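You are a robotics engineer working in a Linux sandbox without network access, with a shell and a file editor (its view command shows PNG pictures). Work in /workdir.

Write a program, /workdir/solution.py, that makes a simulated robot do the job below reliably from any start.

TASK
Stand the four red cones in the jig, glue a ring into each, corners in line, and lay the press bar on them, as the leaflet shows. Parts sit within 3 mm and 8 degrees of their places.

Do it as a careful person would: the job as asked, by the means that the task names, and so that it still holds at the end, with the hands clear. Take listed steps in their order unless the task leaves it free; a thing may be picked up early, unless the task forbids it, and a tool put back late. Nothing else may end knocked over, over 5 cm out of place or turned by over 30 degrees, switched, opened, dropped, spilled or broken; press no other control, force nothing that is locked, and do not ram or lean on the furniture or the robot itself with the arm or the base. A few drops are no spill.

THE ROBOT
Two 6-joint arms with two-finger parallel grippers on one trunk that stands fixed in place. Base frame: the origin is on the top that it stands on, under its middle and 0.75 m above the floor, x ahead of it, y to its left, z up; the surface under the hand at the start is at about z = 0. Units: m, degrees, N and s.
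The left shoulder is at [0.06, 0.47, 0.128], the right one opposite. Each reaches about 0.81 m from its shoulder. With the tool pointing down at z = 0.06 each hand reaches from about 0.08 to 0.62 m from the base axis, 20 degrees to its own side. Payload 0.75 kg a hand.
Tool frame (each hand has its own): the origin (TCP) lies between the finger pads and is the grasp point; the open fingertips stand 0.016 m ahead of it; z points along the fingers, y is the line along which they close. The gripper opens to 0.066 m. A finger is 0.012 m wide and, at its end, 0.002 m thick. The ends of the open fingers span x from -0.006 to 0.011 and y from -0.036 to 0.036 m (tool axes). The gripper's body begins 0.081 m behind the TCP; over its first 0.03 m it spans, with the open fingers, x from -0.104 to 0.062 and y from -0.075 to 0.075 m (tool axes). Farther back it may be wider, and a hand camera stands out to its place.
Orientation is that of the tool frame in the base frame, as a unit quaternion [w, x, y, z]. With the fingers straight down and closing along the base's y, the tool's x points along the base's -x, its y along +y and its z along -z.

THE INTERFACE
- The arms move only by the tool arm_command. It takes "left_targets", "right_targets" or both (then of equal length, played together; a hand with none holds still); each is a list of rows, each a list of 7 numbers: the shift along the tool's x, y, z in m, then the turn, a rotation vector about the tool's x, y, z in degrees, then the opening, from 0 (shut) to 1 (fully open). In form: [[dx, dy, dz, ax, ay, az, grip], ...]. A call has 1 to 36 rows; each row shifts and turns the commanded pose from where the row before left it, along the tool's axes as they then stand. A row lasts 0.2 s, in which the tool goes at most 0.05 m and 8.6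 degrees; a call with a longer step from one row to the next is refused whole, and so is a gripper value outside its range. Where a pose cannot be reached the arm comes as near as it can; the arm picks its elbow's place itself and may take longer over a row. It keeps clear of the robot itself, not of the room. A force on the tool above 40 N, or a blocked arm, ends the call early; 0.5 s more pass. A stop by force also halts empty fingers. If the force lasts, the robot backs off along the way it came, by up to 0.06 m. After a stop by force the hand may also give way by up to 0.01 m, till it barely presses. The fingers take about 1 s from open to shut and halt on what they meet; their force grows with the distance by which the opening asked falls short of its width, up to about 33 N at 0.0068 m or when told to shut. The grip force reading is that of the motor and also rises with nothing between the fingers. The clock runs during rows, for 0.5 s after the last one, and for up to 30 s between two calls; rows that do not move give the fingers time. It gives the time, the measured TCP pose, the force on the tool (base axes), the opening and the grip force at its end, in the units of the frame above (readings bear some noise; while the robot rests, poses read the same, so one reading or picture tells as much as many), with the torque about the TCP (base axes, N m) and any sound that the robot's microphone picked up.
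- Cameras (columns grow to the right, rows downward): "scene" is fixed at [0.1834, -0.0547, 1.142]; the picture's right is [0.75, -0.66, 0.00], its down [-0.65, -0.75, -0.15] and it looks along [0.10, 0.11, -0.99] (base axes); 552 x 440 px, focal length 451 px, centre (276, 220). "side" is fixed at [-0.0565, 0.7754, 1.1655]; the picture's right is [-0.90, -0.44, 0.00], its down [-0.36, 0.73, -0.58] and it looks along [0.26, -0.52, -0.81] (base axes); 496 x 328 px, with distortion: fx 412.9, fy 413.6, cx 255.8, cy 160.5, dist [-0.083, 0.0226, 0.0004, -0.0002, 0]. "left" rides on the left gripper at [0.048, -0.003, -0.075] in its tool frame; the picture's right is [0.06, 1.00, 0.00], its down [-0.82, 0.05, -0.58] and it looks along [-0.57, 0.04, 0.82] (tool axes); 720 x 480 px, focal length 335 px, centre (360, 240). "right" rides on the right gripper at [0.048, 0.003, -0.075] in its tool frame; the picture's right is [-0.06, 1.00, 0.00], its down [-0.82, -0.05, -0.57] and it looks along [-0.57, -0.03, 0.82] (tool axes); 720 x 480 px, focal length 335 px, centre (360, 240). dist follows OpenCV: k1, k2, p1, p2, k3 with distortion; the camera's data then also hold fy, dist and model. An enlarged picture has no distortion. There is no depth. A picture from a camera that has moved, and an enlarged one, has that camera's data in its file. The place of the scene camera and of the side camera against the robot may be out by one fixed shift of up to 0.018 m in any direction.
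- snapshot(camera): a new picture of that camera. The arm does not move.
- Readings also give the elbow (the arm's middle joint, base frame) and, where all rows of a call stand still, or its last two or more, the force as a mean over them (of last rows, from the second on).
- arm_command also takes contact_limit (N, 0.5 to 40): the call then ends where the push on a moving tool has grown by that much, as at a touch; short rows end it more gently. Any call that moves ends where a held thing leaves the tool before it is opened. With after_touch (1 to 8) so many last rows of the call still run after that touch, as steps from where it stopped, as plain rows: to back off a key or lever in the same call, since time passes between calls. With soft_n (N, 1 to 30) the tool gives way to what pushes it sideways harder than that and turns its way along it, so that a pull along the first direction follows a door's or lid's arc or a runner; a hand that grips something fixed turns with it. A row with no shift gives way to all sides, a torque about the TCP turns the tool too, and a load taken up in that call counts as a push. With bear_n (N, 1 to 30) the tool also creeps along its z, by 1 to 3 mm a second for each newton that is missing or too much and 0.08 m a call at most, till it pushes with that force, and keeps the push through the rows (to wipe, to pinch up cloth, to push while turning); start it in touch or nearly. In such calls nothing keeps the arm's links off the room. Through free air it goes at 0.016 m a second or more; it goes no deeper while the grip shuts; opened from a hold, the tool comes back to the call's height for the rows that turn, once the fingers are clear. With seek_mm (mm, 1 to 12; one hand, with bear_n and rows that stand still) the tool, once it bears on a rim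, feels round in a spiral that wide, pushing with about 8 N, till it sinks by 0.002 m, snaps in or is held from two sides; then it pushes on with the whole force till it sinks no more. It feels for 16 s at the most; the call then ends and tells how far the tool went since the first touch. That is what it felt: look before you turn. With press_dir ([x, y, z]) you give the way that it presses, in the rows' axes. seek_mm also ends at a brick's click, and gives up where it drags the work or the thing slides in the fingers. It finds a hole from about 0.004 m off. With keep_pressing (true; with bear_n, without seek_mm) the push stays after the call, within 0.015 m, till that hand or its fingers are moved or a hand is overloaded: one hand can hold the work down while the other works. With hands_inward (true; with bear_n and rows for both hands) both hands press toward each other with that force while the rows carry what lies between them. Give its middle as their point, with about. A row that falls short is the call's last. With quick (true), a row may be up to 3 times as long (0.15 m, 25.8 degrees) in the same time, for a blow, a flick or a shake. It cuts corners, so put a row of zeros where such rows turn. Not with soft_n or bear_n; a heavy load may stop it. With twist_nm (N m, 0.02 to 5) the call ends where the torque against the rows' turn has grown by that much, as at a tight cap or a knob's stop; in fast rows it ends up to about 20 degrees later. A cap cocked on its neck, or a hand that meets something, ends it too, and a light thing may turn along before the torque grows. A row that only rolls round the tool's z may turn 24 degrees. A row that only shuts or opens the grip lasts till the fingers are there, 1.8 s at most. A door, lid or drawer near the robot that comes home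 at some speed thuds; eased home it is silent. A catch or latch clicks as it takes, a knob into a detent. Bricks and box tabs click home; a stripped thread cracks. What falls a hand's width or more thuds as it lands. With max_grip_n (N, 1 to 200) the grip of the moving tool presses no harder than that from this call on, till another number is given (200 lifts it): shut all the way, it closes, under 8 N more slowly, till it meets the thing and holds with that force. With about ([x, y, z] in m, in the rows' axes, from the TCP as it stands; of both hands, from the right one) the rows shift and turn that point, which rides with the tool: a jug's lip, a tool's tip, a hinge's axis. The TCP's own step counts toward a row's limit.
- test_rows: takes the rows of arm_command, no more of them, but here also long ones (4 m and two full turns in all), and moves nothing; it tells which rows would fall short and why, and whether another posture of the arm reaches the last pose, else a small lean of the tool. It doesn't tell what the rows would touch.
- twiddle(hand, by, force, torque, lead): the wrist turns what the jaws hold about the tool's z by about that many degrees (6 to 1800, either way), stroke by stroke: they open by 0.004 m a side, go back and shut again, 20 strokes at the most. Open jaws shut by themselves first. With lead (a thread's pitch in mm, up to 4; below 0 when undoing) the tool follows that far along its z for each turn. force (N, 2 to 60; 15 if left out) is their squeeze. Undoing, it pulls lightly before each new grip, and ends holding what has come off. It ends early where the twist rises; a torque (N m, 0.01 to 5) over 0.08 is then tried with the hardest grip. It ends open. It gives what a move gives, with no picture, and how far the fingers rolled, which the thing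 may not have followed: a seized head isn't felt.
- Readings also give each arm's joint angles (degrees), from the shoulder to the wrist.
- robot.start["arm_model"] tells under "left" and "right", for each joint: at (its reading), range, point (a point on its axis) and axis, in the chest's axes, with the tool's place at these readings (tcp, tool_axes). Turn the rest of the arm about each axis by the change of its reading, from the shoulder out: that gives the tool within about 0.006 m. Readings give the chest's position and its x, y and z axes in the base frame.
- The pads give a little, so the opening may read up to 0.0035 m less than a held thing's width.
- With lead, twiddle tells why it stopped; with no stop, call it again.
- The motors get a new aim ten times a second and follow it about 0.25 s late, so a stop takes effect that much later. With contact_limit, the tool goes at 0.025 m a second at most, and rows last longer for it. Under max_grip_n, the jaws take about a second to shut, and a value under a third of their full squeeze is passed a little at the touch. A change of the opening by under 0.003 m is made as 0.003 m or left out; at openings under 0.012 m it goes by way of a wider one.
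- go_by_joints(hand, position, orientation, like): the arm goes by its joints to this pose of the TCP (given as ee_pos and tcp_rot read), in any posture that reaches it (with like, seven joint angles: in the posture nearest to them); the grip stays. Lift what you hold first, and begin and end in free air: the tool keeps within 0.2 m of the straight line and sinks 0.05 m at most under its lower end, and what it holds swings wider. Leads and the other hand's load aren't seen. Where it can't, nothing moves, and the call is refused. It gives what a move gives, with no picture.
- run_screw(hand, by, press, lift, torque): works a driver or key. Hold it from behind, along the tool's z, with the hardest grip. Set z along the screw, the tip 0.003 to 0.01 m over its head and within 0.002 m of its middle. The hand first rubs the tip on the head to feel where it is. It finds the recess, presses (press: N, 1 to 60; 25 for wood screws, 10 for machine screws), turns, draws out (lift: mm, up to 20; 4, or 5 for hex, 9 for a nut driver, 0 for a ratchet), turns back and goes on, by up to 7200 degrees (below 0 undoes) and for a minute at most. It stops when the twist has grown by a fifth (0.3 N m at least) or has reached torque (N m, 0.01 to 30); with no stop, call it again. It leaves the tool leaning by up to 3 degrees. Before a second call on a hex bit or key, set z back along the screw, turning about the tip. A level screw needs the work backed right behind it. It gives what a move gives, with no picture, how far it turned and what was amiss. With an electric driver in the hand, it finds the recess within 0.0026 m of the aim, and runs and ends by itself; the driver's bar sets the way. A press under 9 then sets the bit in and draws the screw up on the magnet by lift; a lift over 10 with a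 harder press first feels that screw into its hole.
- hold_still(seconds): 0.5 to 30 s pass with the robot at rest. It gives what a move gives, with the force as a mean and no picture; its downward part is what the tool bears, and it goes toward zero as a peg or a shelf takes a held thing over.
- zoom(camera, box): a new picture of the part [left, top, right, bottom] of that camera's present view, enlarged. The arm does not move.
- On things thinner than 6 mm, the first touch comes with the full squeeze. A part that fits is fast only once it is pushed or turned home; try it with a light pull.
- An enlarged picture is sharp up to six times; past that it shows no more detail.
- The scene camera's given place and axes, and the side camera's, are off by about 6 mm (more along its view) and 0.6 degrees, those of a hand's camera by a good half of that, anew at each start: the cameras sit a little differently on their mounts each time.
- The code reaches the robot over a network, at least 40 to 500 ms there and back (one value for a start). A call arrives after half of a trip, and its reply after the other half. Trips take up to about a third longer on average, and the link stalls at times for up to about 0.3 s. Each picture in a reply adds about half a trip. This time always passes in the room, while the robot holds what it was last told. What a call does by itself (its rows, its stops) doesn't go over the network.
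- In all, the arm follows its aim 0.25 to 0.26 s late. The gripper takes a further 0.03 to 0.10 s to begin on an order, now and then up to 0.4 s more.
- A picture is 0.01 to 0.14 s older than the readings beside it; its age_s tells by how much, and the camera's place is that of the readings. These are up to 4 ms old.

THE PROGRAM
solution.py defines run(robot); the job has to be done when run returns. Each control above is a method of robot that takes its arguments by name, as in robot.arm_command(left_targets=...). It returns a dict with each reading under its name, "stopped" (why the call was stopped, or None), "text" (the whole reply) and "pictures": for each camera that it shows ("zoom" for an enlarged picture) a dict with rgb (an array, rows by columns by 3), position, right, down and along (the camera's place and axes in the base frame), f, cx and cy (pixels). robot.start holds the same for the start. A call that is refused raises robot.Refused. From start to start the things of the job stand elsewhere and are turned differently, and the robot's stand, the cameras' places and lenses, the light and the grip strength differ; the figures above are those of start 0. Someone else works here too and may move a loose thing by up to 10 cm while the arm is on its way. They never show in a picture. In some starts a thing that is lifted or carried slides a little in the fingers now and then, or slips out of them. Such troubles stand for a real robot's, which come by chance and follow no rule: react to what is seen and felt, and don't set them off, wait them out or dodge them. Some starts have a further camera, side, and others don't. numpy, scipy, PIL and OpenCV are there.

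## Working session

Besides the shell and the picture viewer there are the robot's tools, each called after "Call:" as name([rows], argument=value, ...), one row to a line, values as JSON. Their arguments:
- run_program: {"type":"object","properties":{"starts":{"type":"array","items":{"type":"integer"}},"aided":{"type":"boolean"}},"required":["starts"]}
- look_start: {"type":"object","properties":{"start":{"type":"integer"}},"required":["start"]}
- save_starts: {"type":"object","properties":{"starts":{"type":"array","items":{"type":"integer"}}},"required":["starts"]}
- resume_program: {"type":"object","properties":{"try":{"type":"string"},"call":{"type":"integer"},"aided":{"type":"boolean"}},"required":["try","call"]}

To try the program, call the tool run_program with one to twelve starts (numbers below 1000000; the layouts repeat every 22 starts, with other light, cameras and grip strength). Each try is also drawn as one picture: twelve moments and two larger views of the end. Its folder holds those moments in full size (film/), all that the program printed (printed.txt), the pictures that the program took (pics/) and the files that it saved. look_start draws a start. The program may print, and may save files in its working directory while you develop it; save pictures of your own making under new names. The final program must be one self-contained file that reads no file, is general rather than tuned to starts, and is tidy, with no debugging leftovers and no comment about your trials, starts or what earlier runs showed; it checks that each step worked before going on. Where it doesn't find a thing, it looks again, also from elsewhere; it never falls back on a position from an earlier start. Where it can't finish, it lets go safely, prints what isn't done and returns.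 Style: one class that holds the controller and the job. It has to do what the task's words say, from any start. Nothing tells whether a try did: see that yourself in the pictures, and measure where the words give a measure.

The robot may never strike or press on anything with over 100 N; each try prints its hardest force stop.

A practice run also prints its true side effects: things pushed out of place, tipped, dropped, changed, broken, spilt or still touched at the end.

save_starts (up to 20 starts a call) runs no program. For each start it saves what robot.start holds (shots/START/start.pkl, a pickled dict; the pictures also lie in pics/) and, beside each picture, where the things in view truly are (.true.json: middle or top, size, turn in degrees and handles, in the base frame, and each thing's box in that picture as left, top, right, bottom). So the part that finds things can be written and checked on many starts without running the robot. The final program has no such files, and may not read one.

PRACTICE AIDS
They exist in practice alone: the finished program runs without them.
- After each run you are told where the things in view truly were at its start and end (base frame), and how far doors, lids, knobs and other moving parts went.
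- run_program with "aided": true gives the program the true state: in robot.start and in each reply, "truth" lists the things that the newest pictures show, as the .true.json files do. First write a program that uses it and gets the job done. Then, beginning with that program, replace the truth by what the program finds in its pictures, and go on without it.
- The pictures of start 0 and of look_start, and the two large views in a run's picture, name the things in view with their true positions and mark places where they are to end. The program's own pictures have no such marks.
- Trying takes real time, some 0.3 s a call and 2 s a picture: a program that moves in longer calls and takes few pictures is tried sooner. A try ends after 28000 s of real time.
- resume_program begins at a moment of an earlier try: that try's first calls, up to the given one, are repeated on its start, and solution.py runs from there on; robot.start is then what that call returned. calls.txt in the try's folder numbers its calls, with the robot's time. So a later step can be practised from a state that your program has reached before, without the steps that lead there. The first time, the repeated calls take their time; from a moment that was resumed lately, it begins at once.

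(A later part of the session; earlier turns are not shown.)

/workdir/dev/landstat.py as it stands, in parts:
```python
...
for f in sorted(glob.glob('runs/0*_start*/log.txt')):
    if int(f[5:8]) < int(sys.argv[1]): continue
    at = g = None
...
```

```bash
cd /workdir && ./lg 083_start106 240 | grep -n -E "ring" | head -80; ./lg 083_start112 240 | grep -E "TROUBLE|STOP|Trouble" ; cat dev/harness.py
```

```text
22:[15 6s] spot scene ring [182. -612.] 0.99 70 m 0.49
23:[16 6s] spot scene ring [14. -324.] 1.00 78 m 0.48
24:[17 6s] spot scene ring [266. -380.] 1.00 70 m 0.46
25:[18 6s] spot scene ring [74. -132.] 1.00 80 m 0.45
26:[18 6s] fit scene ring 1 sh 0.99 n 70 odd 0 d [-0. -0. 0.1 0.3 0.6 -0.1] local 
27:[18 6s] fit scene ring 2 sh 1.00 n 78 odd 0 d [0. -0. -0.1 0.1 -0.2 -0.] local 
28:[18 6s] fit scene ring 3 sh 1.00 n 70 odd 0 d [0. -0. -0.1 0.2 -0.5 0.] local 
29:[18 6s] fit scene ring 4 sh 1.00 n 80 odd 0 d [0. 0. -0.2 0.6 -0.6 0.1] local 
38:[21 19s] fit left ring 3 sh 0.84 n 32 odd 0 d [0. 0. -0. -0.2 0.1 -0.2] local 
55:[26 33s] fit right ring 2 sh 0.97 n 32 odd 0 d [0. -0. -0. -0.1 0.8 -0.5] local 
56:[26 33s] fit right ring 3 sh 0.97 n 65 odd 1 d [0.1 -0. 0. -0.3 0.4 -0.6] local 
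62:[28 42s] fit right ring 3 sh 1.00 n 62 odd 1 d [0. 0. 0. -0.3 0.9 -0.4] local 
74:[30 48s] fit scene ring 1 sh 0.70 n 30 odd 0 d [0. -0. 0. -0.1 0. -0.] local 
75:[30 48s] fit scene ring 2 sh 0.73 n 32 odd 0 d [0. -0. 0. -0.1 0.1 -0.] local 
76:[30 48s] fit scene ring 3 sh 0.82 n 36 odd 0 d [0. 0. 0. 0. 0.1 -0.] local 
77:[30 48s] fit scene ring 4 sh 0.66 n 29 odd 0 d [0. 0. -0. -0.1 0. -0.] local 
133:[61 87s] fit scene ring 1 sh 0.66 n 29 odd 0 d [0. -0. 0. -0.1 -0. -0.] local 
134:[61 87s] fit scene ring 2 sh 0.75 n 33 odd 0 d [0. 0. -0. -0. 0.2 -0.] local 
135:[61 87s] fit scene ring 3 sh 0.80 n 35 odd 0 d [0. 0. 0. -0.1 -0. -0.] local 
136:[61 87s] MISS scene camera ring 4
137:[62 87s] fit scene ring 4 sh 1.00 n 80 odd 0 d [0. 0. -0.1 0.1 -0.1 0.] local 
181:[83 122s] MISS scene camera ring 1
182:[84 122s] fit scene ring 1 sh 0.97 n 69 odd 0 d [0. -0. -0.1 0.1 -0.1 -0.1] local 
183:[84 122s] fit scene ring 2 sh 0.73 n 32 odd 0 d [0. 0. -0. -0. 0. -0.] local 
184:[84 122s] fit scene ring 3 sh 0.82 n 36 odd 0 d [0. 0. -0. 0. 0. -0.] local 
185:[84 122s] MISS scene camera ring 4
186:[85 122s] fit scene ring 4 sh 1.00 n 80 odd 0 d [0. 0. 0.1 0. -0. 0.] local 
236:[106 167s] fit scene ring 1 sh 0.70 n 31 odd 0 d [0. -0. 0. -0.1 -0. -0.] local 
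237:[106 167s] fit scene ring 2 sh 0.75 n 33 odd 0 d [0. 0. -0. 0. 0. -0.] local 
238:[106 167s] fit scene ring 3 sh 0.80 n 35 odd 0 d [0. 0. -0. 0.1 0. -0.] local 
239:[106 167s] MISS scene camera ring 4
240:[107 167s] fit scene ring 4 sh 1.00 n 80 odd 0 d [0. 0. -0. 0. 0. 0.] local 
281:[126 210s] MISS scene camera ring 1
282:[127 210s] fit scene ring 1 sh 0.99 n 70 odd 0 d [0. -0. -0. 0.1 -0.1 -0.1] local 
283:[127 210s] fit scene ring 2 sh 0.80 n 35 odd 0 d [0. 0. -0. -0.1 -0.1 -0.] local 
284:[127 210s] fit scene ring 3 sh 0.80 n 35 odd 0 d [0. 0. -0. 0. -0. -0.] local 
285:[127 210s] MISS scene camera ring 4
286:[128 210s] fit scene ring 4 sh 1.00 n 80 odd 0 d [0. 0. 0. 0. 0. 0.] local 
289:[129 210s] == glue_ring [3]
290:[129 210s] grasp right ring 3 [262.23 -382.09 0.04] head -16 slant 15 on thing 15 at 27 tips 9 cpu 1.8
355:[154 309s] == pick ['ring']
356:[154 309s] grasp right ring 3 [260.7 -382.12 0.02] head 44 slant 15 on thing 15 at 27 tips 9 cpu 1.6
360:[156 314s] fit right ring 3 sh 0.91 n 115 odd 0 d [0.1 0. 0.5 -0.3 -0.2 -0.1] local 
362:[158 317s] fit right ring 3 sh 0.94 n 145 odd 1 d [0.1 -0.3 -0.2 -0.1 -0.1 0.] local 
364:[160 319s] fit right ring 3 sh 0.90 n 177 odd 1 d [0. -0.3 -0. -0.2 0.1 -0.1] local 
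367:[162 322s] AT ring 3 [83.51 -151.95 -68.91] rot [-0.31 -0.32 13.94] miss 1.7 F [0.6, -0.7, -3.9]
368:[163 322s] fit right ring 3 sh 0.87 n 155 odd 0 d [0.2 -0.2 0. -0.4 0.5 -0.2] local [43.5 -160.2 -5.9 8. -0. 24.6] 
375:[165 328s] fit right ring 3 sh 0.87 n 157 odd 1 d [-0. -0.3 0.1 -0.1 -0. -0.] local [43.4 -160.5 -6.1 8.1 0. 24.6] 
377:[166 330s] AT ring 3 [-0.92 1.74 21.04] rot [0.22 0.12 60.05] miss 2.3 F [1.4, 7.3, 1.2]
379:[167 330s] fit right ring 3 sh 0.89 n 159 odd 0 d [-0. -0.1 0.1 -0.1 -0. -0.] local [43.3 -160.6 -6.1 8.2 0. 24.6] 
381:[168 332s] AT ring 3 [0.08 0.15 9.12] rot [0.2 0.13 59.75] miss 1.3 F [2.2, 9.1, 2.6]
387:[171 336s] fit right ring 3 sh 0.85 n 116 odd 1 d [0.8 0.7 0. -0.1 0.6 1.2] local [0.3 1. 60. -0.6 150.2 101.5] 
388:[171 336s] SEAT ring 3 [0.8 0.7 -0. -0.1 0.6 1.] True
389:[171 336s] CHECKPOINT 171_glue_ring call 171
393:[174 336s] fit scene ring 2 sh 0.80 n 35 odd 0 d [0. 0. 0. 0.1 0. 0.] local 
394:[174 336s] fit scene ring 4 sh 0.66 n 29 odd 0 d [0. 0. -0. -0.1 -0. 0.] local 
397:[175 336s] == glue_ring [2]
398:[175 336s] grasp right ring 1 [174.07 -614.9 -0.01] head 75 slant 0 on thing 0 at 25 tips 9 cpu 2.0
463:[200 425s] == pick ['ring']
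464:[200 425s] grasp right ring 1 [173.88 -615.08 -0.01] head 75 slant 0 on thing 0 at 25 tips 9 cpu 1.6
468:[202 430s] fit right ring 1 sh 0.93 n 123 odd 0 d [0.1 0. -0.2 -1. -0.6 -0.1] local 
470:[204 433s] fit right ring 1 sh 0.96 n 152 odd 0 d [-0. -0.1 0. -0.3 0.4 -0.2] local 
472:[206 435s] fit right ring 1 sh 0.91 n 192 odd 0 d [-0. -0.2 0.1 -0.1 -0.2 -0.3] local 
475:[208 439s] AT ring 1 [-2.24 -384.44 -66.85] rot [-0.29 0.06 45.04] miss 1.8 F [2.0, 1.3, -2.8]
476:[209 439s] fit right ring 1 sh 0.89 n 168 odd 0 d [0.1 0. 0.3 -0.2 -0.2 -0.5] local [-46.4 173.6 -0.2 4.3 0.2 24.9] 
484:[211 445s] fit right ring 1 sh 0.80 n 151 odd 24 d [1.9 -1. 0.4 0. 0.4 -5.2] local [-45.4 172.3 -2.7 4. 0.5 30.2] 
486:[212 448s] AT ring 1 [0.93 0.17 20.69] rot [-0. 0.04 59.82] miss 1.3 F [0.3, 0.9, 1.6]
490:[213 448s] fit right ring 1 sh 0.84 n 159 odd 0 d [0.3 -0.3 0.1 0.1 0. -0.2] local [-45.2 171.9 -3. 4. 0.5 30.4] 
492:[214 451s] AT ring 1 [0.04 1.17 5.52] rot [0.33 -0.3 60.04] miss 1.7 F [0.5, 0.0, 3.8]
499:[217 456s] fit right ring 3 sh 0.86 n 69 odd 4 d [0. -0.1 0.1 0.1 0.7 1.] local [-0. 0. 60. -0.3 150.3 100.8] 
500:[217 456s] fit right ring 1 sh 0.81 n 116 odd 7 d [-1. 1.1 -0.4 1.9 0.8 3.6] local [-1.4 0.4 59.6 0.2 52. 103.8] 
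501:[217 456s] SEAT ring 1 [-1. 1. -0.4 1.9 0.8 3.3] True
502:[217 456s] CHECKPOINT 217_glue_ring call 217
506:[219 456s] fit scene ring 2 sh 0.77 n 34 odd 0 d [0. 0. -0. -0.1 -0. -0.] local 
507:[219 456s] fit scene ring 4 sh 0.66 n 29 odd 0 d [0. 0. -0. -0.1 0.1 0.] local 
510:[220 456s] == glue_ring [1]
511:[220 456s] grasp right ring 2 [7.86 -327.11 0.] head -43 slant 15 on thing 15 at 24 tips 9 cpu 0.8
568:[242 528s] == pick ['ring']
569:[242 528s] grasp right ring 4 [68.57 -135.1 0.] head 12 slant 15 on thing 15 at 24 tips 9 cpu 1.4
572:[244 536s] fit right ring 4 sh 1.00 n 134 odd 0 d [0. -0.1 0. 1.1 0.4 0.1] local 
[151 280s] !! TROUBLE the right arm was stopped: out of reach
# ================= development harness (not part of the final program)
import time, pickle, traceback, copy, os
np.set_printoptions(precision=2, suppress=True, linewidth=200)
LOG = open('log.txt', 'w')
def P(*a):
    print(*a, file=LOG, flush=True)
def overlay(view, items, blockers=()):
    im = np.clip(255 * (view.rgb[..., ::-1] * 0.8) ** 0.8, 0, 255).astype(np.uint8).copy()
    for parts, rel, bl, col in items:
        e = visible_edges(view, parts, rel, bl, 3)
        for u in project(view, carry(rel, e.points)): cv2.circle(im, (int(u[0]), int(u[1])), 0, col, -1)
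    return im
class Counting:
    def __init__(s, robot):
        s.robot = robot; s.start = robot.start; s.Refused = robot.Refused; s.n = 0; s.t = robot.start.get('time_s', 0); s.truth = robot.start.get('truth'); s.last = robot.start
    def __getattr__(s, k):
        f = getattr(s.robot, k)
        def g(**kw):
            r = f(**kw); s.n += 1; s.t = r.get('time_s', s.t); s.last = r
            if r.get('truth'): s.truth = r['truth']
            if r.get('stopped'): P('   STOP', r['stopped'], '|', r['text'][:600].replace('\n', ' / '))
            elif k == 'arm_command':
                extra = [l for l in r['text'].split('\n') if not any(w in l.split(':')[0] for w in ('left_', 'right_', 'chest', 'time_s'))]
                if extra and extra != getattr(Counting, 'seen', None): Counting.seen = extra; P('   TEXT', extra)
            return r
        return g
CEN = {'cone': (0, 0, -.0495), 'ring': (0, 0, .008), 'bottle': (0, 0, .054), 'bar': (0, 0, .024)}
class Dev(Assembly):
    def __init__(s, robot):
        s.robot = robot
        if 'scene' in robot.start.get('pictures', {}) and robot.start.get('time_s', 1) < .5: super().__init__(robot)
    def tag(s): return f'[{s.robot.n} {s.robot.t:.0f}s]'
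    def absorb(s, camera, name, fit, wanted=True):
        before = s.seen_from(camera, name); odd = s.weigh(camera, name, fit)[2]
        ok = super().absorb(camera, name, fit, wanted)
        msg = ''
        k = name.split()[0]
        if s.robot.truth and k in CEN:
            c = carry(s.place(name), CEN[k]); T = [t for t in s.robot.truth if k in t['name']]
            if T:
                b = min(T, key=lambda t: norm(c - t['centre'])); msg = f"truth err {(c - b['centre']) * 1e3} yaw {b['yaw']} tilt {b['tilt']}"
        P(s.tag(), ' fit', camera[:5], name, f'sh {fit.share:.2f} n {fit.count} odd {odd:.0f} d', to_twist(inv(before) @ s.seen_from(camera, name)).round(1), 'local', to_twist(s.nodes[name].local).round(1) if s.nodes[name].parent else '', msg, '' if ok else 'REFUSED')
        return ok
    def observe(s, view, name, wanted=False):
        r = super().observe(view, name, wanted)
        if r is False: P(s.tag(), ' MISS', view.camera, name)
        view.drawn = getattr(view, 'drawn', []) + [(kind_of(name).parts, s.seen_from(view.camera, name), s.blockers(view, name), (0, 255, 0) if r else (0, 0, 255))]
        cv2.imwrite(f'o{view.n:03d}_{view.source}.jpg', overlay(view, view.drawn))
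        return r
    def view_of(s, camera, picture):
        v = super().view_of(camera, picture); v.n = s.robot.n
        if camera in SIDE: P(s.tag(), ' creep', to_twist(inv(s.arms[camera].tool) @ camera_pose(picture) @ inv(CAMERA_MOUNT[camera])))
        return v
    def match_resting(s, camera, label, spot):
        f = super().match_resting(camera, label, spot); P(s.tag(), ' spot', camera, label, spot[:2] * 1e3, f'{f.share:.2f} {f.count} m {f.merit:.2f}'); return f
    def match_tumbled(s, view, label, spot):
        t = time.process_time(); fs = super().match_tumbled(view, label, spot)
        P(s.tag(), ' TUMBLE', label, spot[:2] * 1e3, [f'{f.share:.2f}/{f.count}/{f.merit:.2f}/t{angle_between((view.frame @ f.relative)[:3, 2], Z):.0f}' for f in fs[:4]], f'cpu {time.process_time() - t:.1f}'); return fs
    def discover_tumbled(s, view, overview, label, spot):
        name = s.missing(label)[0]; super().discover_tumbled(view, overview, label, spot)
        if name in s.nodes: F = s.place(name); P(s.tag(), ' FOUND', name, carry(F, CEN[label]) * 1e3, 'on jig', carry(s.seen_from('jig', name), CEN[label]) * 1e3, f'tilt {angle_between(F[:3, 2], Z):.0f} head {heading(F[:, 2]):.0f} rest', is_at_rest(label, F))
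    def look_down(s, spot):
        P(s.tag(), ' LOOK', spot * 1e3); return super().look_down(spot)
    def play(s, hand, path, speed, pressing=False):
        a = s.arms[hand]; lean = a.lean.copy(); q0 = s.joints(hand)
        super().play(hand, path, speed, pressing)
        e = s.joints(hand) - path[-1]; T = chain(hand, path[-1])[-1]
        P(s.tag(), hand[0], 'q', s.joints(hand).round(0), 'dq', (path[-1] - q0).round(1), 'e', e.round(2), 'flip', ((a.lean - lean) / 2).astype(int), 'mm', ((chain(hand, s.joints(hand))[-1] - T)[:3, 3] * 1e3).round(1), f'w {a.width * 1e3:.1f}')
    def set_grip(s, hand, opening, **kw):
        n = s.robot.n; super().set_grip(hand, opening, **kw)
        if n != s.robot.n: P(s.tag(), 'grip', hand, opening, kw, s.arms[hand].width, s.robot.last[hand + '_finger_force'])
    def route(s, hand, start, goal):
        t = time.process_time(); p = super().route(hand, start, goal)
        P(s.tag(), ' route', len(p), f'gap {s.gaps(hand, p, load=s.load_of(hand)).min() * 1e3:.0f} cpu {time.process_time() - t:.1f}'); return p
    def best_bead(s, hand, socket, grasp):
        t = time.process_time(); c, d = super().best_bead(hand, socket, grasp); B = d[0] if d else np.eye(4); P(s.tag(), f' bead {hand[0]} s{socket} c{c:.0f} az{heading(B[:,2]):.0f} t{angle_between(B[:3,2],-Z):.0f} h{heading((B@grasp)[:,2]):.0f} cpu {time.process_time() - t:.1f}'); return c, d
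    def best_rest(s, hand, name, grasp):
        t = time.process_time(); c, p = super().best_rest(hand, name, grasp); P(s.tag(), f' rest {hand} {name} c{c:.0f}', None if p is None else to_twist(inv(s.homes[name]) @ p).round(), f'cpu {time.process_time() - t:.1f}'); return c, p
    def check_fresh(s, socket, needed):
        P(s.tag(), f' AGE s{socket} {s.clock - s.fresh_until[socket] + OPEN_TIME:.1f} needed {needed}'); super().check_fresh(socket, needed)
    def check_seat(s, name):
        F = s.seen_from('jig', name); k = label_of(name); r = super().check_seat(name)
        if k in SEAT_HEIGHT and F[2, 3] > .08: P(s.tag(), ' SEAT', name, min((to_twist(inv(seat) @ F) for j in range(4) for seat in seats_of(k, j)), key=norm).round(1), r)
        return r
    def read_label(s, view):
        a = s.place('bottle'); r = super().read_label(view)
        if r: P(s.tag(), ' LABEL turned', to_twist(inv(a) @ s.place('bottle')).round())
        return r
    def forget(s, name):
        P(s.tag(), ' FORGET', name); super().forget(name)
    def attempt(s, action):
        def g():
            try: action()
            except (RuntimeError, s.robot.Refused) as e: P(s.tag(), '!! TROUBLE', e); raise
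            except Exception: P(s.tag(), '!! TROUBLE BUG', traceback.format_exc()); print(traceback.format_exc()[-500:]); raise
        return super().attempt(g)
    def best_grasp(s, names, grip, onward):
        t = time.process_time(); h, n, g = super().best_grasp(names, grip, onward); T = s.place(n) @ g
        P(s.tag(), ' grasp', h, n, s.place(n)[:3, 3] * 1e3, f'head {heading(-T[:,0] if T[2,2] < -.99 else T[:,2]):.0f} slant {angle_between(T[:3,2],-Z):.0f} on thing {angle_between(g[:3,2],-Z):.0f} at {g[2,3]*1e3:.0f} tips {lowest_point(fingertips(.066), T)*1e3:.0f} cpu {time.process_time() - t:.1f}'); return h, n, g
    def glue_on(s, k):
        d = super().glue_on(k); P(s.tag(), f' GLUE {k} area {d:.0f} pic {s.robot.n}'); return d
    def hole_misses(s):
        m = super().hole_misses(); t = (m * 1e3).round(1).tolist()
        if t != getattr(Dev, 'hm', None): Dev.hm = t; P(s.tag(), ' HOLES', t)
        return m
    def glide(s, hand, *tools, **kw):
        super().glide(hand, *tools, **kw); L = s.arms[hand].load
        if L and 'jig' in s.nodes:
            F = s.seen_from('jig', L) @ (NOZZLE if L == 'bottle' else np.eye(4)); k = 0 if L == 'bar' else SOCKET_Y[np.argmin(abs(SOCKET_Y - F[1, 3]))]
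            P(s.tag(), ' AT', L, (F[:3, 3] - [0, k, SEAT_HEIGHT.get(label_of(L), .1165)]) * 1e3, 'rot', rotvec(F), f'miss {s.miss(hand, tools[-1]):.1f} F', s.robot.last.get(hand + '_wrist_force'))
    def checkpoint(s, label):
        pickle.dump({k: v for k, v in s.__dict__.items() if k != 'robot'}, open(f'cp_{label}.pkl', 'wb')); P(s.tag(), 'CHECKPOINT', label, 'call', s.robot.n)
        P('   offsets', {h: a.offsets for h, a in s.arms.items()})
    def restore(s, path):
        s.__dict__.update(pickle.load(open(path, 'rb')))
        st = path.split('_start')[1].split('/')[0]
        s.robot.start = {**s.robot.start, 'pictures': {c: {**__import__('json').load(open(f'{os.path.dirname(path)}/pics/000_{c}.json')), 'rgb': cv2.imread(f'{os.path.dirname(path)}/pics/000_{c}.png')} for c in ('scene', 'left', 'right')}} if not hasattr(s, 'lenses') else s.robot.start
        if not hasattr(s, 'lenses'): s.lenses = {c: lens_of(p) for c, p in s.robot.start['pictures'].items()}
        for a in s.arms.values(): a.opening = getattr(a, 'opening', .066); a.adrift = getattr(a, 'adrift', False)
        if 'left_ee_pos' in s.robot.start: s.take_readings(s.robot.start)
for _n in [n for n in ('prepare', 'pick', 'stand_cone', 'lay_bead', 'glue_ring', 'lay_bar', 'recover', 'set_down', 'put_back', 'search') if hasattr(Assembly, n)]:
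    def _wrap(_n=_n):
        def f(s, *a, **k):
            P(s.tag(), '==', _n, [x for x in a if isinstance(x, (str, int))])
            r = getattr(Assembly, _n)(s, *a, **k)
            if _n not in ('set_down', 'lay_bead'): s.checkpoint(f'{s.robot.n:03d}_{_n}')
            return r
        setattr(Dev, _n, f)
    _wrap()
def run(robot):
    job = Dev(Counting(robot))
    try: main(job)
    except Exception: P(traceback.format_exc()); print(traceback.format_exc()[-400:])
    P(job.tag(), 'END cpu', time.process_time())
def main(job): job.work()
```

```bash
cd /workdir && ls runs/083_start112 | head -30; ls runs | sed 's/_start.*//' | sort | uniq -c | tail -32 | tr '\n' ' '; sed 's/if int(f\[5:8\]) < int(sys.argv\[1\]): continue/if str(int(f[5:8])) not in sys.argv[1:]: continue/' dev/landstat.py > dev/landstat4.py; python3 dev/landstat4.py 57 58 60 83
```

```text
calls.txt
cp_030_prepare.pkl
cp_041_pick.pkl
cp_052_stand_cone.pkl
cp_065_pick.pkl
cp_074_stand_cone.pkl
cp_087_pick.pkl
cp_095_stand_cone.pkl
cp_106_pick.pkl
cp_114_stand_cone.pkl
cp_127_pick.pkl
cp_154_recover.pkl
cp_164_pick.pkl
cp_191_pick.pkl
cp_202_glue_ring.pkl
cp_214_pick.pkl
cp_236_pick.pkl
cp_244_glue_ring.pkl
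cp_257_pick.pkl
cp_281_pick.pkl
cp_289_glue_ring.pkl
cp_301_pick.pkl
cp_325_pick.pkl
cp_333_glue_ring.pkl
cp_349_pick.pkl
cp_370_lay_bar.pkl
cp_372_recover.pkl
film
film.png
log.txt
      1 052       4 053       1 054       1 055      12 056      12 057      12 058       1 059      12 060       1 061       1 062       1 063       1 064       1 065       1 066       1 067       1 068       1 069       1 070       1 071       1 072       1 073       1 074       8 075       8 076       1 077       1 078       1 079       6 080       1 081       1 082      12 083 197 cols slant width off0 h tilt0 | tilt yaw off z
[[ 0.   56.2   0.02  5.36  0.01  0.    0.    0.    0.2 ]
 [ 0.   57.    0.37  8.57  0.09  0.29  0.1   0.22  0.7 ]
 [15.   57.1   0.87 10.18  0.23  0.78  0.3   0.61  1.1 ]
 [30.   57.2   1.65 12.3   0.51  2.02  1.4   1.2   1.7 ]
 [42.   57.2   2.06 15.97  0.69  5.49  1.9   1.49 16.1 ]
 [42.   57.3   3.38 20.5   0.96 11.18  4.4   6.35 16.7 ]]
[[-0.17 -0.25  0.16  0.47  0.39]
 [-0.14 -0.14  0.01  0.05  0.06]
 [-0.13 -0.14 -0.04  0.09  0.12]
 [-0.27 -0.21  0.11  0.6   0.48]]
060_start94 [15.   57.1   0.28 11.5   0.34 10.36  2.1   6.35  2.5 ]
060_start94 [ 0.   56.2   1.45 20.5   0.72 11.18  2.4   2.25 16.1 ]
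060_start94 [ 0.   57.1   1.5  17.33  0.96 10.5   0.2   0.92 16.6 ]
060_start94 [ 0.   57.1   1.21 15.96  0.59  6.2   0.6   1.42 16.1 ]
060_start94 [ 0.   57.1   0.83 16.03  0.62  6.1   0.1   1.26 16.1 ]
083_start111 [30.   57.1   0.66  9.44  0.13  5.13  1.    1.87  1.4 ]
083_start112 [30.   57.2   1.72 13.17  0.61  5.46  0.3   0.92  1.1 ]
060_start94 [ 0.   57.1   2.06 16.84  0.69  5.41  0.3   0.78 16.7 ]
060_start94 [ 0.   57.1   0.97 15.12  0.54  5.68  0.4   0.42 16.5 ]
057_start68 [15.   57.1   1.62  9.36  0.04  5.1   0.7   0.89  0.8 ]
060_start96 [15.   57.    1.48  8.15  0.36  5.04  0.3   0.86  0.8 ]
060_start94 [ 0.   57.1   0.9  16.46  0.77  4.77  0.1   1.   16.3 ]
060_start93 [15.   57.    1.99  9.09  0.48  2.88  1.9   1.84  1.4 ]
058_start80 [15.   57.1   2.27 10.31  0.63  2.38  0.2   1.14  0.7 ]
083_start106 [ 0.   57.1   1.17  5.52  0.45  1.41  0.4   2.06  3.3 ]
057_start73 [15.   57.    1.58 11.05  0.14  2.73  1.2   0.67  1.1 ]
0 9 31 [0.96 0.54 0.64 1.25] [1.63 1.2  0.86 1.7 ]
9 10 55 [1.08 0.47 0.67 1.08] [2.04 1.18 1.13 1.5 ]
10 11 47 [0.82 0.51 0.67 1.11] [1.48 1.2  1.14 1.5 ]
11 12 35 [1.13 0.62 0.85 1.1 ] [1.58 1.56 1.24 1.5 ]
12 14 19 [0.91 0.49 0.56 1.13] [1.16 1.18 1.22 1.44]
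14 30 10 [ 5.23  0.48  0.92 11.79] [10.57  0.78  1.5  16.61]
slant 0.0 39 11.2 [1.94 0.62 0.9  3.89]
slant 20.0 103 10.5 [1.03 0.54 0.66 1.07]
slant 30.0 40 10.2 [1.05 0.44 0.59 1.23]
slant 40.0 15 10.2 [0.87 0.29 0.72 1.11]
```

```bash
cd /workdir && ./lg 083_start112 200 | grep -E "^\[(14[0-9]|15[0-9]|16[0-9]|17[0-9]|18[0-9]|19[0-9]|20[0-9]) " | grep -v -E "creep|fit (scene|right|left) (cone|jig|bar)" | head -150
```

```text
[140 261s] r q [-8. 22. 127. 87. 67. -147.] dq [-0.5 5.9 0.8 1.6 -0.4 -6.6] e [-0.11 -0.53 0.53 0.34 -0.02 0.01] flip [0 0 0 0 -1 0] mm [-1.1 -0.5 2.1] w 20.1
[140 261s] AT bottle [150.81 -153.07 -7.1] rot [0.04 0.05 -109.38] miss 2.7 F [-0.6, 1.6, 2.9]
[141 263s] grip right 0.066 {} 0.0655 0.0
[141 263s] == pick ['ring']
[141 263s] grasp right ring 2 [308.69 -351.36 0.01] head 96 slant 30 on thing 30 at 27 tips 9 cpu 1.2
[141 263s] route 30 gap 22 cpu 0.0
[142 267s] r q [-5. -9. 133. 33. 66. -117.] dq [3.5 -30.8 5.1 -54.3 -1.1 31.] e [-0.36 -0.34 0.17 0.51 0.44 -0.43] flip [1 -1 0 -1 0 1] mm [-1.1 0.3 1.9] w 65.5
[143 267s] fit right ring 2 sh 0.96 n 94 odd 0 d [0.2 0. -0.2 -0.2 0.1 -0.3] local 
[144 269s] r q [0. -4. 137. 36. 56. -118.] dq [5.1 4.9 4. 3.9 -9.9 -1.8] e [-0.03 0.32 0.04 -0.46 0.05 0.29] flip [0 1 0 1 0 -1] mm [-1.3 -1.1 -2.1] w 65.5
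[145 269s] fit right ring 2 sh 0.95 n 100 odd 2242 d [0. 0.1 -4.5 -33. -50.1 0.4] local 
[146 272s] r q [-4. -9. 133. 33. 65. -116.] dq [-4.7 -5.1 -3.9 -3.6 9.2 1.9] e [0.35 -0.37 0.35 0.02 -0.34 0.03] flip [-1 -1 -1 -1 1 1] mm [-1.2 1.4 -0.1] w 65.5
[146 272s] grasp right ring 3 [141.18 -293.76 -0.] head 141 slant 30 on thing 30 at 27 tips 9 cpu 1.1
[146 272s] route 24 gap 20 cpu 0.0
[147 276s] r q [25. -19. 142. 28. 73. -128.] dq [29.2 -10. 9.4 -4.8 7.6 -12.] e [-0.55 -0.4 -0.12 -0.2 0.02 0.] flip [1 0 1 0 0 -1] mm [2.4 -1.3 1.4] w 65.5
[148 276s] fit right ring 3 sh 0.96 n 93 odd 1 d [0.1 0.2 0.2 0.6 0.3 -0.8] local 
[149 278s] r q [31. -14. 148. 32. 62. -130.] dq [5.7 5.1 5.3 4.3 -10.6 -1.7] e [0.08 0.39 -0.23 -0.44 0.28 0.15] flip [0 1 0 1 -1 0] mm [-0.1 -0.8 -0.6] w 65.5
[150 278s] fit right ring 3 sh 0.93 n 124 odd 1 d [0.2 0.3 0.2 -0.4 0.4 0.3] local 
[151 280s] !! TROUBLE the right arm was stopped: out of reach
[151 280s] == recover []
[152 281s] route 78 gap 22 cpu 0.0
[153 287s] r q [0. -22. 83. 1. 112. -1.] dq [-34.3 -12.1 -68.6 -36.3 57. 132.4] e [0.28 0.18 0.89 1.3 0.06 -0.69] flip [0 0 0 0 0 0] mm [-0.3 5.3 -5.2] w 65.5
[154 288s] CHECKPOINT 154_recover call 154
[155 288s] fit scene ring 1 sh 0.77 n 34 odd 0 d [0. 0. 0. -0. -0. -0.] local 
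[155 288s] fit scene ring 2 sh 0.70 n 31 odd 0 d [0. 0. 0. 0. -0.2 0.] local 
[155 288s] fit scene ring 3 sh 0.77 n 34 odd 0 d [0. 0. 0. -0.2 -0.1 0.] local 
[155 288s] fit scene ring 4 sh 0.77 n 34 odd 0 d [0. -0. -0. -0.1 -0.1 -0.] local 
[155 288s] fit scene bottle sh 0.59 n 34 odd 1 d [0. 0. 0. 1.7 2.9 0.1] local 
[155 288s] == glue_ring [3]
[155 288s] grasp right ring 4 [284.1 -502.96 0.] head -125 slant 30 on thing 30 at 27 tips 9 cpu 1.0
[155 288s] == pick ['bottle']
[155 288s] bead r s3 c216 az180 t25 h23 cpu 1.9
[155 288s] bead r s3 c303 az180 t35 h21 cpu 2.3
[155 288s] bead r s3 c460 az180 t45 h20 cpu 2.5
[155 288s] bead r s3 c216 az180 t25 h23 cpu 2.1
[155 288s] bead r s3 c303 az180 t35 h21 cpu 2.4
[155 288s] bead r s3 c460 az180 t45 h20 cpu 2.7
[155 288s] bead r s3 c187 az180 t25 h24 cpu 2.0
[155 288s] bead r s3 c187 az180 t25 h24 cpu 1.8
[155 288s] grasp right bottle [436.69 -334.45 0.] head 71 slant 68 on thing 68 at 48 tips 34 cpu 18.6
[155 288s] route 78 gap 35 cpu 0.0
[156 314s] r q [-20. 17. 129. 76. 72. -144.] dq [-20.3 38.1 46.7 75.9 -39.7 -143.3] e [0.1 0.29 -0.09 -0.25 -0.56 0.16] flip [0 1 1 1 -1 -1] mm [0.3 -0.4 -3.2] w 65.5
[157 314s] fit right bottle sh 0.87 n 132 odd 3 d [0.2 0. -0. -1.3 -3.2 0.6] local 
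[158 317s] r q [-13. 19. 130. 84. 68. -146.] dq [7.5 2.5 0.2 7.1 -4. -2.4] e [-0.12 0.4 0.2 0.2 0.3 -0.14] flip [1 0 0 0 0 0] mm [-1.2 0.1 -1.7] w 65.5
[159 317s] fit right bottle sh 0.88 n 165 odd 0 d [0.1 0.1 0.3 -0.1 -0.3 -0.] local 
[160 320s] r q [-7. 22. 128. 88. 65. -148.] dq [5.4 2.4 -1.4 4.9 -2.9 -1.6] e [-0.07 0.06 -0.08 -0.07 0.06 -0.19] flip [0 0 -1 0 0 0] mm [0.3 -0.4 -0.] w 65.5
[161 320s] fit right bottle sh 0.82 n 190 odd 1 d [-0.1 -0. 0.3 -0.3 -0.2 0.6] local 
[162 324s] grip right 0 {'max_grip_n': 19} 0.0205 19.4
[163 326s] r q [-7. 17. 128. 86. 65. -142.] dq [-0. -5.3 -0.2 -2.5 0.3 6.1] e [0.03 -0.21 0.17 0.11 -0.2 -0.04] flip [0 -1 0 -1 1 1] mm [-0.2 -0. 0.4] w 20.5
[163 326s] AT bottle [150.14 -153.87 22.42] rot [-0.03 -0.28 -109.02] miss 0.6 F [-0.2, 0.4, -3.7]
[164 326s] fit right bottle sh 0.81 n 156 odd 2 d [-1.3 0.8 0.8 -0.8 1. 1.5] local [148.4 0.2 -98.5 40.9 1. 19.8] 
[164 326s] CHECKPOINT 164_pick call 164
[164 326s] == lay_bead ['right', 3]
[164 326s] bead r s3 c230 az180 t25 h23 cpu 2.2
[164 326s] route 102 gap 24 cpu 0.8
[165 335s] r q [86. 37. 80. -102. 66. -53.] dq [93. 20.4 -49. -188.9 0.8 89.5] e [0.01 -0.24 0.63 0.88 0.26 -0.13] flip [0 1 0 0 0 0] mm [0.6 -3.7 -3.5] w 20.5
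[166 335s] fit right bottle sh 0.74 n 144 odd 1 d [0.2 0. 0.1 -0.2 0.1 -0.1] local [148.5 -0.1 -98.5 40.9 0.9 20.1] 
[167 335s] fit scene bottle sh 0.77 n 50 odd 2 d [0.5 -0.2 0.1 0.5 1.3 0.4] local [148.4 -0.1 -98.6 41. 0.8 19.7] 
[168 340s] r q [84. 47. 65. -101. 64. -57.] dq [-1.3 9.6 -15. 1.1 -2.6 -4.3] e [0.01 0.36 -0.12 -0.26 0.02 0.39] flip [-1 0 0 1 -1 -1] mm [-0.1 0.8 -2.4] w 20.5
[168 340s] AT bottle [-13.28 24.1 6.07] rot [31.55 -152.16 -7.18] miss 2.8 F [-1.4, -9.8, 1.3]
[169 340s] r q [84. 47. 65. -101. 63. -57.] dq [0. -0.4 0.2 0.2 -0. -0.4] e [-0.06 0.34 -0.11 -0.24 -0.22 -0.] flip [0 -1 1 0 0 0] mm [0.3 1.2 -2.7] w 20.5
[169 340s] AT bottle [-12.87 23.86 5.83] rot [31.65 -152.17 -6.49] miss 3.3 F [0.6, 5.6, -2.6]
[170 341s] r q [84. 46. 65. -101. 63. -57.] dq [0.1 -0.3 0.1 0.2 0.2 0.] e [-0.07 0.07 0.19 -0.04 -0.15 0.13] flip [0 0 0 0 1 0] mm [0.5 -0.1 -2.1] w 20.5
[170 341s] AT bottle [-12.91 22.75 6.51] rot [31.46 -152.03 -6.75] miss 2.3 F [0.8, 9.8, -2.6]
[171 342s] r q [84. 46. 65. -101. 64. -57.] dq [0.1 -0.1 -0.2 0. 0.1 -0.1] e [-0.09 0.11 0.09 0.07 0.07 -0.07] flip [0 0 -1 0 0 0] mm [1.1 -0.7 -1.8] w 20.5
[171 342s] AT bottle [-12.25 22.18 6.76] rot [31.11 -152.17 -6.7] miss 2.5 F [-0.4, 4.2, -3.1]
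[172 343s] r q [84. 46. 64. -101. 64. -57.] dq [0.1 -0.1 -0.1 -0.1 -0.1 0.1] e [-0.06 0.2 -0.43 0.24 0.49 -0.] flip [1 0 0 0 0 1] mm [1.5 -1. 0.6] w 20.5
[172 343s] AT bottle [-11.84 22.67 9.23] rot [30.74 -152.34 -7.58] miss 2.3 F [-0.3, -1.8, -3.2]
[173 343s] fit right bottle sh 0.75 n 145 odd 1 d [0.2 -0.4 -0.1 0.1 0.1 -0.4] local [148.2 -0.1 -99.3 41.4 0.6 19.7] 
[174 343s] fit scene bottle sh 0.87 n 59 odd 0 d [-0.1 -0.1 -0.1 0.1 -0.4 -0.] local [148.2 -0.1 -99.4 41.4 0.7 19.7] 
[175 346s] r q [85. 47. 65. -101. 64. -56.] dq [0.2 1. 0.6 -0.2 -0.3 1.1] e [-0.05 -0.53 -0.12 -0.14 -0.3 0.15] flip [0 1 1 -1 -1 0] mm [0.1 0.7 6.6] w 20.5
[175 346s] AT bottle [-13.23 24.36 2.25] rot [32.03 -152.14 -7.87] miss 7.2 F [-0.1, 1.4, 1.7]
[176 348s] r q [85. 47. 65. -101. 64. -56.] dq [0. 0.5 0.1 0.1 0.3 -0.2] e [-0. -0.06 0.18 -0.21 0.15 0.05] flip [0 0 0 1 1 -1] mm [0.1 -0.6 0.3] w 20.5
[176 348s] AT bottle [-13.02 22.41 -4.15] rot [31.37 -152.38 -6.85] miss 0.8 F [1.1, 1.2, 1.3]
[177 353s] r q [81. 39. 81. -107. 63. -47.] dq [-3.7 -8.2 16. -5.7 -1.5 9.4] e [0.42 -0.09 0.11 0.08 0.26 -0.06] flip [-1 0 -1 -1 -1 0] mm [-3.9 0.7 0.5] w 20.5
[177 353s] AT bottle [10.53 -23.91 -5.] rot [31.62 -152.14 -6.96] miss 4.0 F [-2.8, -8.3, 2.1]
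[177 353s] rest right bottle c21 [0. -0. 1. -1. 1. 0.] cpu 0.0
[177 353s] route 102 gap 7 cpu 0.8
[178 360s] r q [-7. 17. 127. 85. 65. -143.] dq [-88.4 -21.9 46.3 193. 2.2 -96.2] e [0.2 -0.31 -0.43 -0.92 0.02 0.06] flip [0 0 1 1 1 0] mm [-0.2 1.1 1.9] w 20.5
[179 360s] fit right bottle sh 0.75 n 148 odd 0 d [0.1 0.1 0.2 0. 0.1 -0.2] local [148.3 -0.4 -99.1 41.5 0.6 19.7] 
[179 360s] rest right bottle c18 [0. -0. 1. -0. 1. 0.] cpu 0.0
[180 360s] GLUE 3 area 371 pic 180
[180 360s] == set_down ['right']
[181 363s] r q [-7. 22. 128. 89. 65. -149.] dq [-0.2 5.6 0.5 3. -0.6 -6.] e [-0.07 -0.09 -0.14 0.2 0.33 -0.14] flip [0 0 0 0 -1 0] mm [1.2 -0.1 2.2] w 20.5
[181 363s] AT bottle [154.85 -154.47 -6.84] rot [0.51 -0.08 -107.78] miss 2.8 F [0.0, 0.8, 4.2]
[182 365s] grip right 0.066 {} 0.0657 0.0
[182 365s] == pick ['ring']
[182 365s] grasp right ring 2 [280.78 -404. 0.05] head 151 slant 30 on thing 30 at 27 tips 9 cpu 1.2
[182 365s] route 40 gap 23 cpu 0.0
[183 370s] r q [-1. 5. 117. 14. 86. -156.] dq [7. -17.4 -11.3 -74.9 20.8 -6.8] e [-0.44 -0.16 0.4 0.61 0.06 -0.22] flip [1 -1 -1 -1 1 0] mm [-1.8 0.2 0.1] w 65.7
[184 370s] fit right ring 2 sh 0.98 n 101 odd 1 d [0.2 0.4 0.2 -0.4 0.4 -0.3] local 
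[185 372s] r q [2. 7. 123. 15. 78. -157.] dq [2.2 1.9 6.3 0.7 -8.2 -0.4] e [0.25 0.03 -0.44 -0.11 0.24 -0.3] flip [0 1 1 1 -1 0] mm [1.7 0.8 1.3] w 65.7
[186 372s] fit right ring 2 sh 0.92 n 122 odd 0 d [0.1 0.1 0.2 -0.2 0. 0.3] local 
[187 374s] r q [3. 9. 128. 16. 71. -157.] dq [1.3 1.8 5. 1.3 -6.5 -0.5] e [-0.04 0.14 0.1 0.02 -0.19 -0.07] flip [0 0 0 0 0 0] mm [-0.3 -0.2 -1.1] w 65.7
[188 374s] fit right ring 2 sh 0.92 n 156 odd 1 d [0.2 0.1 0.1 -0. 0.2 -0.] local 
[189 376s] grip right 0 {'max_grip_n': 12} 0.0572 10.0
[190 378s] r q [3. 4. 126. 16. 77. -156.] dq [0. -4.3 -1.7 -0.5 5.8 1.7] e [0.01 -0.13 0.02 -0. -0.16 -0.2] flip [0 -1 -1 -1 1 1] mm [0.5 0. 0.2] w 57.2
[190 378s] AT ring 2 [-3. -225.06 -69.76] rot [0.24 0.04 1.67] miss 0.8 F [-1.5, -1.0, -3.9]
[191 378s] fit right ring 2 sh 0.93 n 140 odd 0 d [0.1 -0. -0.2 -0.5 -0.2 -0.3] local [161.3 -43.5 -43.4 11.9 -0.2 22.6] 
[191 378s] CHECKPOINT 191_pick call 191
[191 378s] AGE s3 25.1 needed 6
[191 378s] route 81 gap 21 cpu 0.3
[192 383s] r q [65. 40. 46. 14. 67. -27.] dq [62.1 35.7 -81. -2.4 -9.1 129.] e [0.09 0.09 1.15 0.06 -0.16 0.01] flip [-1 1 0 0 -1 0] mm [-2.1 -1.9 -8.5] w 57.2
[193 383s] fit right ring 2 sh 0.89 n 138 odd 1 d [0.1 0.2 -0. 0. 0. -0.2] local [161.4 -43.6 -43.1 12. -0.3 22.7] 
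[194 385s] r q [65. 40. 49. 14. 64. -27.] dq [0. -0. 3.5 0.4 -4.2 -1.3] e [-0.05 0.18 -1.02 -0.12 0.71 0.39] flip [0 0 1 1 0 -1] mm [1. 0.6 3.8] w 57.2
[194 385s] AT ring 2 [0.94 0.68 23.77] rot [0.08 0.07 -60.21] miss 4.1 F [-0.4, 1.0, 2.3]
[195 386s] r q [65. 40. 50. 14. 63. -28.] dq [0. -0.2 1. 0.1 -0.7 -0.4] e [-0.11 0.17 0.61 0.14 -0.39 -0.1] flip [0 -1 0 0 0 0] mm [0.6 -0.9 -5.3] w 57.2
[195 386s] AT ring 2 [0.52 -0.96 14.66] rot [-0.4 0.06 -60.12] miss 5.7 F [5.9, 11.5, 1.7]
[196 387s] r q [65. 40. 49. 14. 64. -27.] dq [0.1 -0.2 -0.6 -0.1 0.4 0.1] e [0. 0.15 -0.23 -0.38 0.54 0.4] flip [1 0 -1 -1 1 1] mm [0.4 -1.3 -1.2] w 57.2
[196 387s] AT ring 2 [0.41 -1.46 18.8] rot [-0.53 -0.26 -60.21] miss 2.2 F [-0.4, -2.9, -3.3]
[197 387s] fit right ring 2 sh 0.88 n 137 odd 0 d [0. 0.1 -0.1 0. 0. -0.1] local [161.5 -43.5 -43. 12. -0.3 22.8] 
[198 389s] r q [65. 40. 51. 14. 61. -29.] dq [0. 0.1 1.6 0.5 -2. -0.9] e [0.02 -0.23 0.1 0.25 -0.39 -0.32] flip [0 1 1 1 -1 -1] mm [-0.4 1.1 2.6] w 57.2
[198 389s] AT ring 2 [-0.31 1.39 13.27] rot [0.59 0.17 -59.81] miss 3.2 F [0.4, 1.7, 2.7]
[199 390s] r q [65. 40. 51. 14. 61. -29.] dq [-0. 0.2 -0.1 -0.3 0.4 0.3] e [0.03 -0.14 -0.02 0.25 -0.36 -0.3] flip [0 0 -1 -1 1 1] mm [-0.4 1.4 2.5] w 57.2
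[199 390s] AT ring 2 [-0.31 1.69 13.17] rot [0.59 0.17 -59.8] miss 3.3 F [-0.6, -1.8, -0.1]
[199 390s] AGE s3 37.6 needed 0
[200 392s] grip right 0.066 {} 0.0659 0.0
[201 393s] r q [64. 34. 54. 14. 66. -29.] dq [-1.3 -6.8 2.9 0.2 4.1 -0.3] e [0.13 0.49 -0.35 -0.16 -0.15 0.22] flip [-1 -1 1 1 0 -1] mm [0. 2. -2.7] w 65.9
[202 393s] fit right ring 2 sh 0.88 n 101 odd 9 d [-2.7 -4.9 0.3 0.9 -0.2 1.3] local [-4.9 -2.9 -59.7 0.3 149.2 101.6] 
[202 393s] SEAT ring 2 [-2.6 -4.8 0.3 0.9 -0.2 1.1] True
[202 393s] CHECKPOINT 202_glue_ring call 202
[203 393s] fit scene ring 1 sh 0.66 n 21 odd 0 d [0. 0. -0.1 -0.1 -0.2 0.] local 
[204 393s] fit scene ring 4 sh 0.70 n 31 odd 0 d [0. -0. -0.2 -0.1 -0.1 0.] local 
[204 393s] fit scene bottle sh 0.59 n 35 odd 1 d [-0. 0. 0. 1.6 2.7 0.1] local 
[204 393s] == glue_ring [2]
[204 393s] grasp right ring 4 [284.12 -503. 0.] head 55 slant 15 on thing 15 at 27 tips 9 cpu 1.3
[204 393s] == pick ['bottle']
[204 393s] bead r s2 c125 az150 t35 h-7 cpu 1.4
[204 393s] bead r s2 c163 az180 t35 h-0 cpu 1.9
[204 393s] bead r s2 c271 az180 t45 h-0 cpu 3.3
[204 393s] bead r s2 c124 az150 t35 h-7 cpu 1.2
[204 393s] bead r s2 c163 az180 t35 h-0 cpu 1.9
[204 393s] bead r s2 c95 az180 t25 h-0 cpu 0.6
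[204 393s] bead r s2 c271 az180 t45 h-0 cpu 3.6
[204 393s] grasp right bottle [441.84 -335. 0.] head 72 slant 68 on thing 68 at 48 tips 34 cpu 14.9
[204 393s] route 68 gap 23 cpu 0.1
[205 416s] r q [-20. 17. 126. 75. 73. -142.] dq [-83.9 -16.5 73.1 61. 7.4 -113.7] e [0.03 -0.73 -0.72 -0.22 -0.08 0.21] flip [0 1 0 0 0 0] mm [3.8 -1.5 5.6] w 65.9
[206 416s] fit right bottle sh 0.90 n 129 odd 3 d [0.1 -0. -0.6 -2.1 -3. 0.8] local 
[207 419s] r q [-13. 20. 128. 83. 68. -146.] dq [7.2 3.3 1.6 7.6 -4.7 -3.2] e [-0.27 0.08 0.34 0.17 -0.01 -0.35] flip [1 0 0 0 -1 0] mm [-1. -1.3 -1.3] w 65.9
[208 419s] fit right bottle sh 0.84 n 158 odd 0 d [0.1 0. -0. -0.1 0.1 0.3] local 
[209 422s] r q [-7. 22. 127. 88. 65. -147.] dq [5.5 2.5 -1.2 5. -2.9 -1.2] e [0.16 -0.24 0.4 0.14 -0.23 0.16] flip [0 0 -1 0 0 0] mm [-1.7 0.9 -0.2] w 65.9
```

```bash
cd /workdir && grep -n "def " src/f_core.py | tr -s ' ' | cut -c1-110 && sed -n '/def play/,/def set_grip/p' src/f_core.py
```

```text
26:def seats_of(label, socket):
32:def glue_spot(socket, direction):
38:def levelled(label, place):
46:def is_at_rest(label, place):
55:def lowest_point(parts, place):
59:def pinch(height, yaw, slant, pad, roll=0):
64:def ring_pinch(slant):
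71:def wall_pinch(yaw, radius, height, slant, roll):
76:def landings(label, grasp, opening):
153:def stray_grip(label, attempt):
170: def __init__(self, robot):
197: def set_doubt(self, name, doubt):
205: def add_doubt(self, name, doubt):
208: def set_node(self, name, parent, local, doubt, wander=IN_HAND):
213: def forget(self, name):
218: def things(self, sort=None):
221: def loose(self, sort=None):
225: def joints(self, hand):
228: def place(self, name):
236: def seen_from(self, origin, name):
239: def slopes(self, name, origin=None):
254: def doubt_between(self, origin, name):
258: def hand_over(self, name, parent, doubt, wander=IN_HAND):
266: def weigh(self, camera, name, fit):
281: def absorb(self, camera, name, fit, wanted=True):
304: def fade_slack(self, hand, degrees):
314: def view_of(self, camera, picture):
321: def snapshot(self, camera):
324: def zoom(self, camera, points):
333: def models(self, besides=None):
338: def blockers(self, view, name):
346: def observe(self, view, name, wanted=False):
365: def read_label(self, view):
378: def sees(self, hand, name, *others):
388: def look_closely(self, camera, point, span, *names):
395: def is_free(self, view, spot):
401: def room_round(self, balls, hollows=True):
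407: def missing(self, *labels):
410: def spots(self, view, label):
414: def set_on_bench(self, name, place, looseness):
421: def match_resting(self, camera, label, spot):
434: def discover(self, view, label):
450: def match_tumbled(self, view, label, spot):
470: def supported(self, view, label, fit):
483: def discover_tumbled(self, view, overview, label, spot):
503: def calibrate_camera(self, hand):
513: def arm_balls(self, hand, joints=None, opening=0.0):
519: def gaps(self, hand, path, touched=(), load=None):
549: def posture(self, hand, tool):
554: def strain(self, hand, tools, touched=(), load=None, leave=0.0):
568: def load_of(self, hand):
572: def tracks(self, first, last, loaded):
582: def route(self, hand, start, goal):
594: def drafted(stops):
604: def better(best, way):
632: def take_readings(self, reply):
643: def restart_command(self, hand):
648: def send(self, hand, rows, **options):
673: def realign(self, hand):
682: def play(self, hand, path, speed, pressing=False):
708: def line(self, hand, *tools):
721: def retreat(self, hand, *tools):
730: def glide(self, hand, *tools, speed=0.5, pressing=False):
733: def swing(self, hand, goal):
742: def travel(self, hand, tool):
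748: def miss(self, hand, tool):
753: def settle(self, hand, tool, within, speed=0.5, tries=5):
765: def set_grip(self, hand, opening, **options):
    def play(self, hand, path, speed, pressing=False):
        """Runs the arm along a path of joint angles.

        Each joint's command leads by the play that friction leaves it, on the side to which it
        last moved, and by its sag, which shows only while the arm isn't pressing on something.
        """
        arm = self.arms[hand]
        aim = self.joints(hand)
        if not pressing:
            arm.sag = arm.command - aim - PLAY * arm.lean
        rows, arm.way_out = [], []
        for joints in paced(hand, path, speed):
            moves = abs(joints - aim) > 0.07
            arm.lean = np.where(moves, np.sign(joints - aim), arm.lean)
            aim = np.where(moves, joints, aim)
            arm.command = aim + arm.sag + PLAY * arm.lean
            goal = chain(hand, arm.command)[-1]
            whole = inv(arm.commanded_tool) @ goal
            pieces = 1 + int(max(norm(whole[:3, 3]) / 0.049, norm(rotvec(whole)) / 8.5))
            for tool in between(arm.commanded_tool, goal, pieces):
                step = inv(arm.commanded_tool) @ tool
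                rows.append([*map(float, step[:3, 3]), *map(float, rotvec(step)), arm.grip])
                arm.commanded_tool = tool
        for first in range(0, len(rows), 36):
            self.send(hand, rows[first:first + 36])

    def line(self, hand, *tools):
        """A path of joint angles through tool poses, in straight lines."""
        path, last = [self.joints(hand)], self.place(hand)
        for tool in tools:
            whole = inv(last) @ tool
            count = 1 + int(max(norm(whole[:3, 3]) / 0.01, norm(rotvec(whole)) / 3))
            path += [solve_arm(hand, step @ inv(self.nodes[hand].local))
                     for step in between(last, tool, count)]
            last = tool
        if any(joints is None or leeway(joints) < -3 for joints in path[1:]):
            raise RuntimeError(f"the {hand} arm can't reach there")

    def retreat(self, hand, *tools):
        """A line away from something; where that is out of reach, the shoulder lifts the arm."""
        try:
            return self.line(hand, *tools)
        except RuntimeError:
            reach = max(0.25, norm((self.place(hand)[:3, 3] - SHOULDER[hand])[:2]))
            lifts = np.linspace(0, np.degrees(0.05 / reach), 6)
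            return self.joints(hand) - np.outer(lifts, np.eye(6)[1])

    def glide(self, hand, *tools, speed=0.5, pressing=False):
        self.play(hand, self.line(hand, *tools), speed, pressing)

    def swing(self, hand, goal):
        """Goes to a posture by a free way, after gently leaving what the hand was at."""
        arm = self.arms[hand]
        out = self.retreat(hand, *arm.way_out)
        way = self.route(hand, out[-1], goal)
        pace = GRIPS[label_of(arm.load)].pace if arm.load else 1.25
        speeds = np.repeat([0.7, pace], [len(out), len(way) - 1])
        self.play(hand, np.vstack([out, way]), speeds, pressing=len(out) > 1)

    def travel(self, hand, tool):
        goal = self.posture(hand, tool)
        if goal is None:
            raise RuntimeError(f"the {hand} arm can't reach there")
        self.swing(hand, goal)

    def miss(self, hand, tool):
        """How far the hand is from a tool pose, in mm."""
        twist = to_twist(inv(tool) @ self.place(hand))
        return norm(twist[3:]) + 0.7 * norm(twist[:3])

    def settle(self, hand, tool, within, speed=0.5, tries=5):
        """Glides to a tool pose and corrects till it is within so many mm, unless it is held up."""
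        miss = np.inf
        for _ in range(tries):
            self.glide(hand, tool, speed=speed)
            before, miss = miss, self.miss(hand, tool)
            if miss < within:
                break
            if before > 9 and miss > max(9, 0.85 * before):
                self.arms[hand].shunned.append(self.joints(hand))
                raise RuntimeError(f"something is in the {hand} hand's way")

    def set_grip(self, hand, opening, **options):
```

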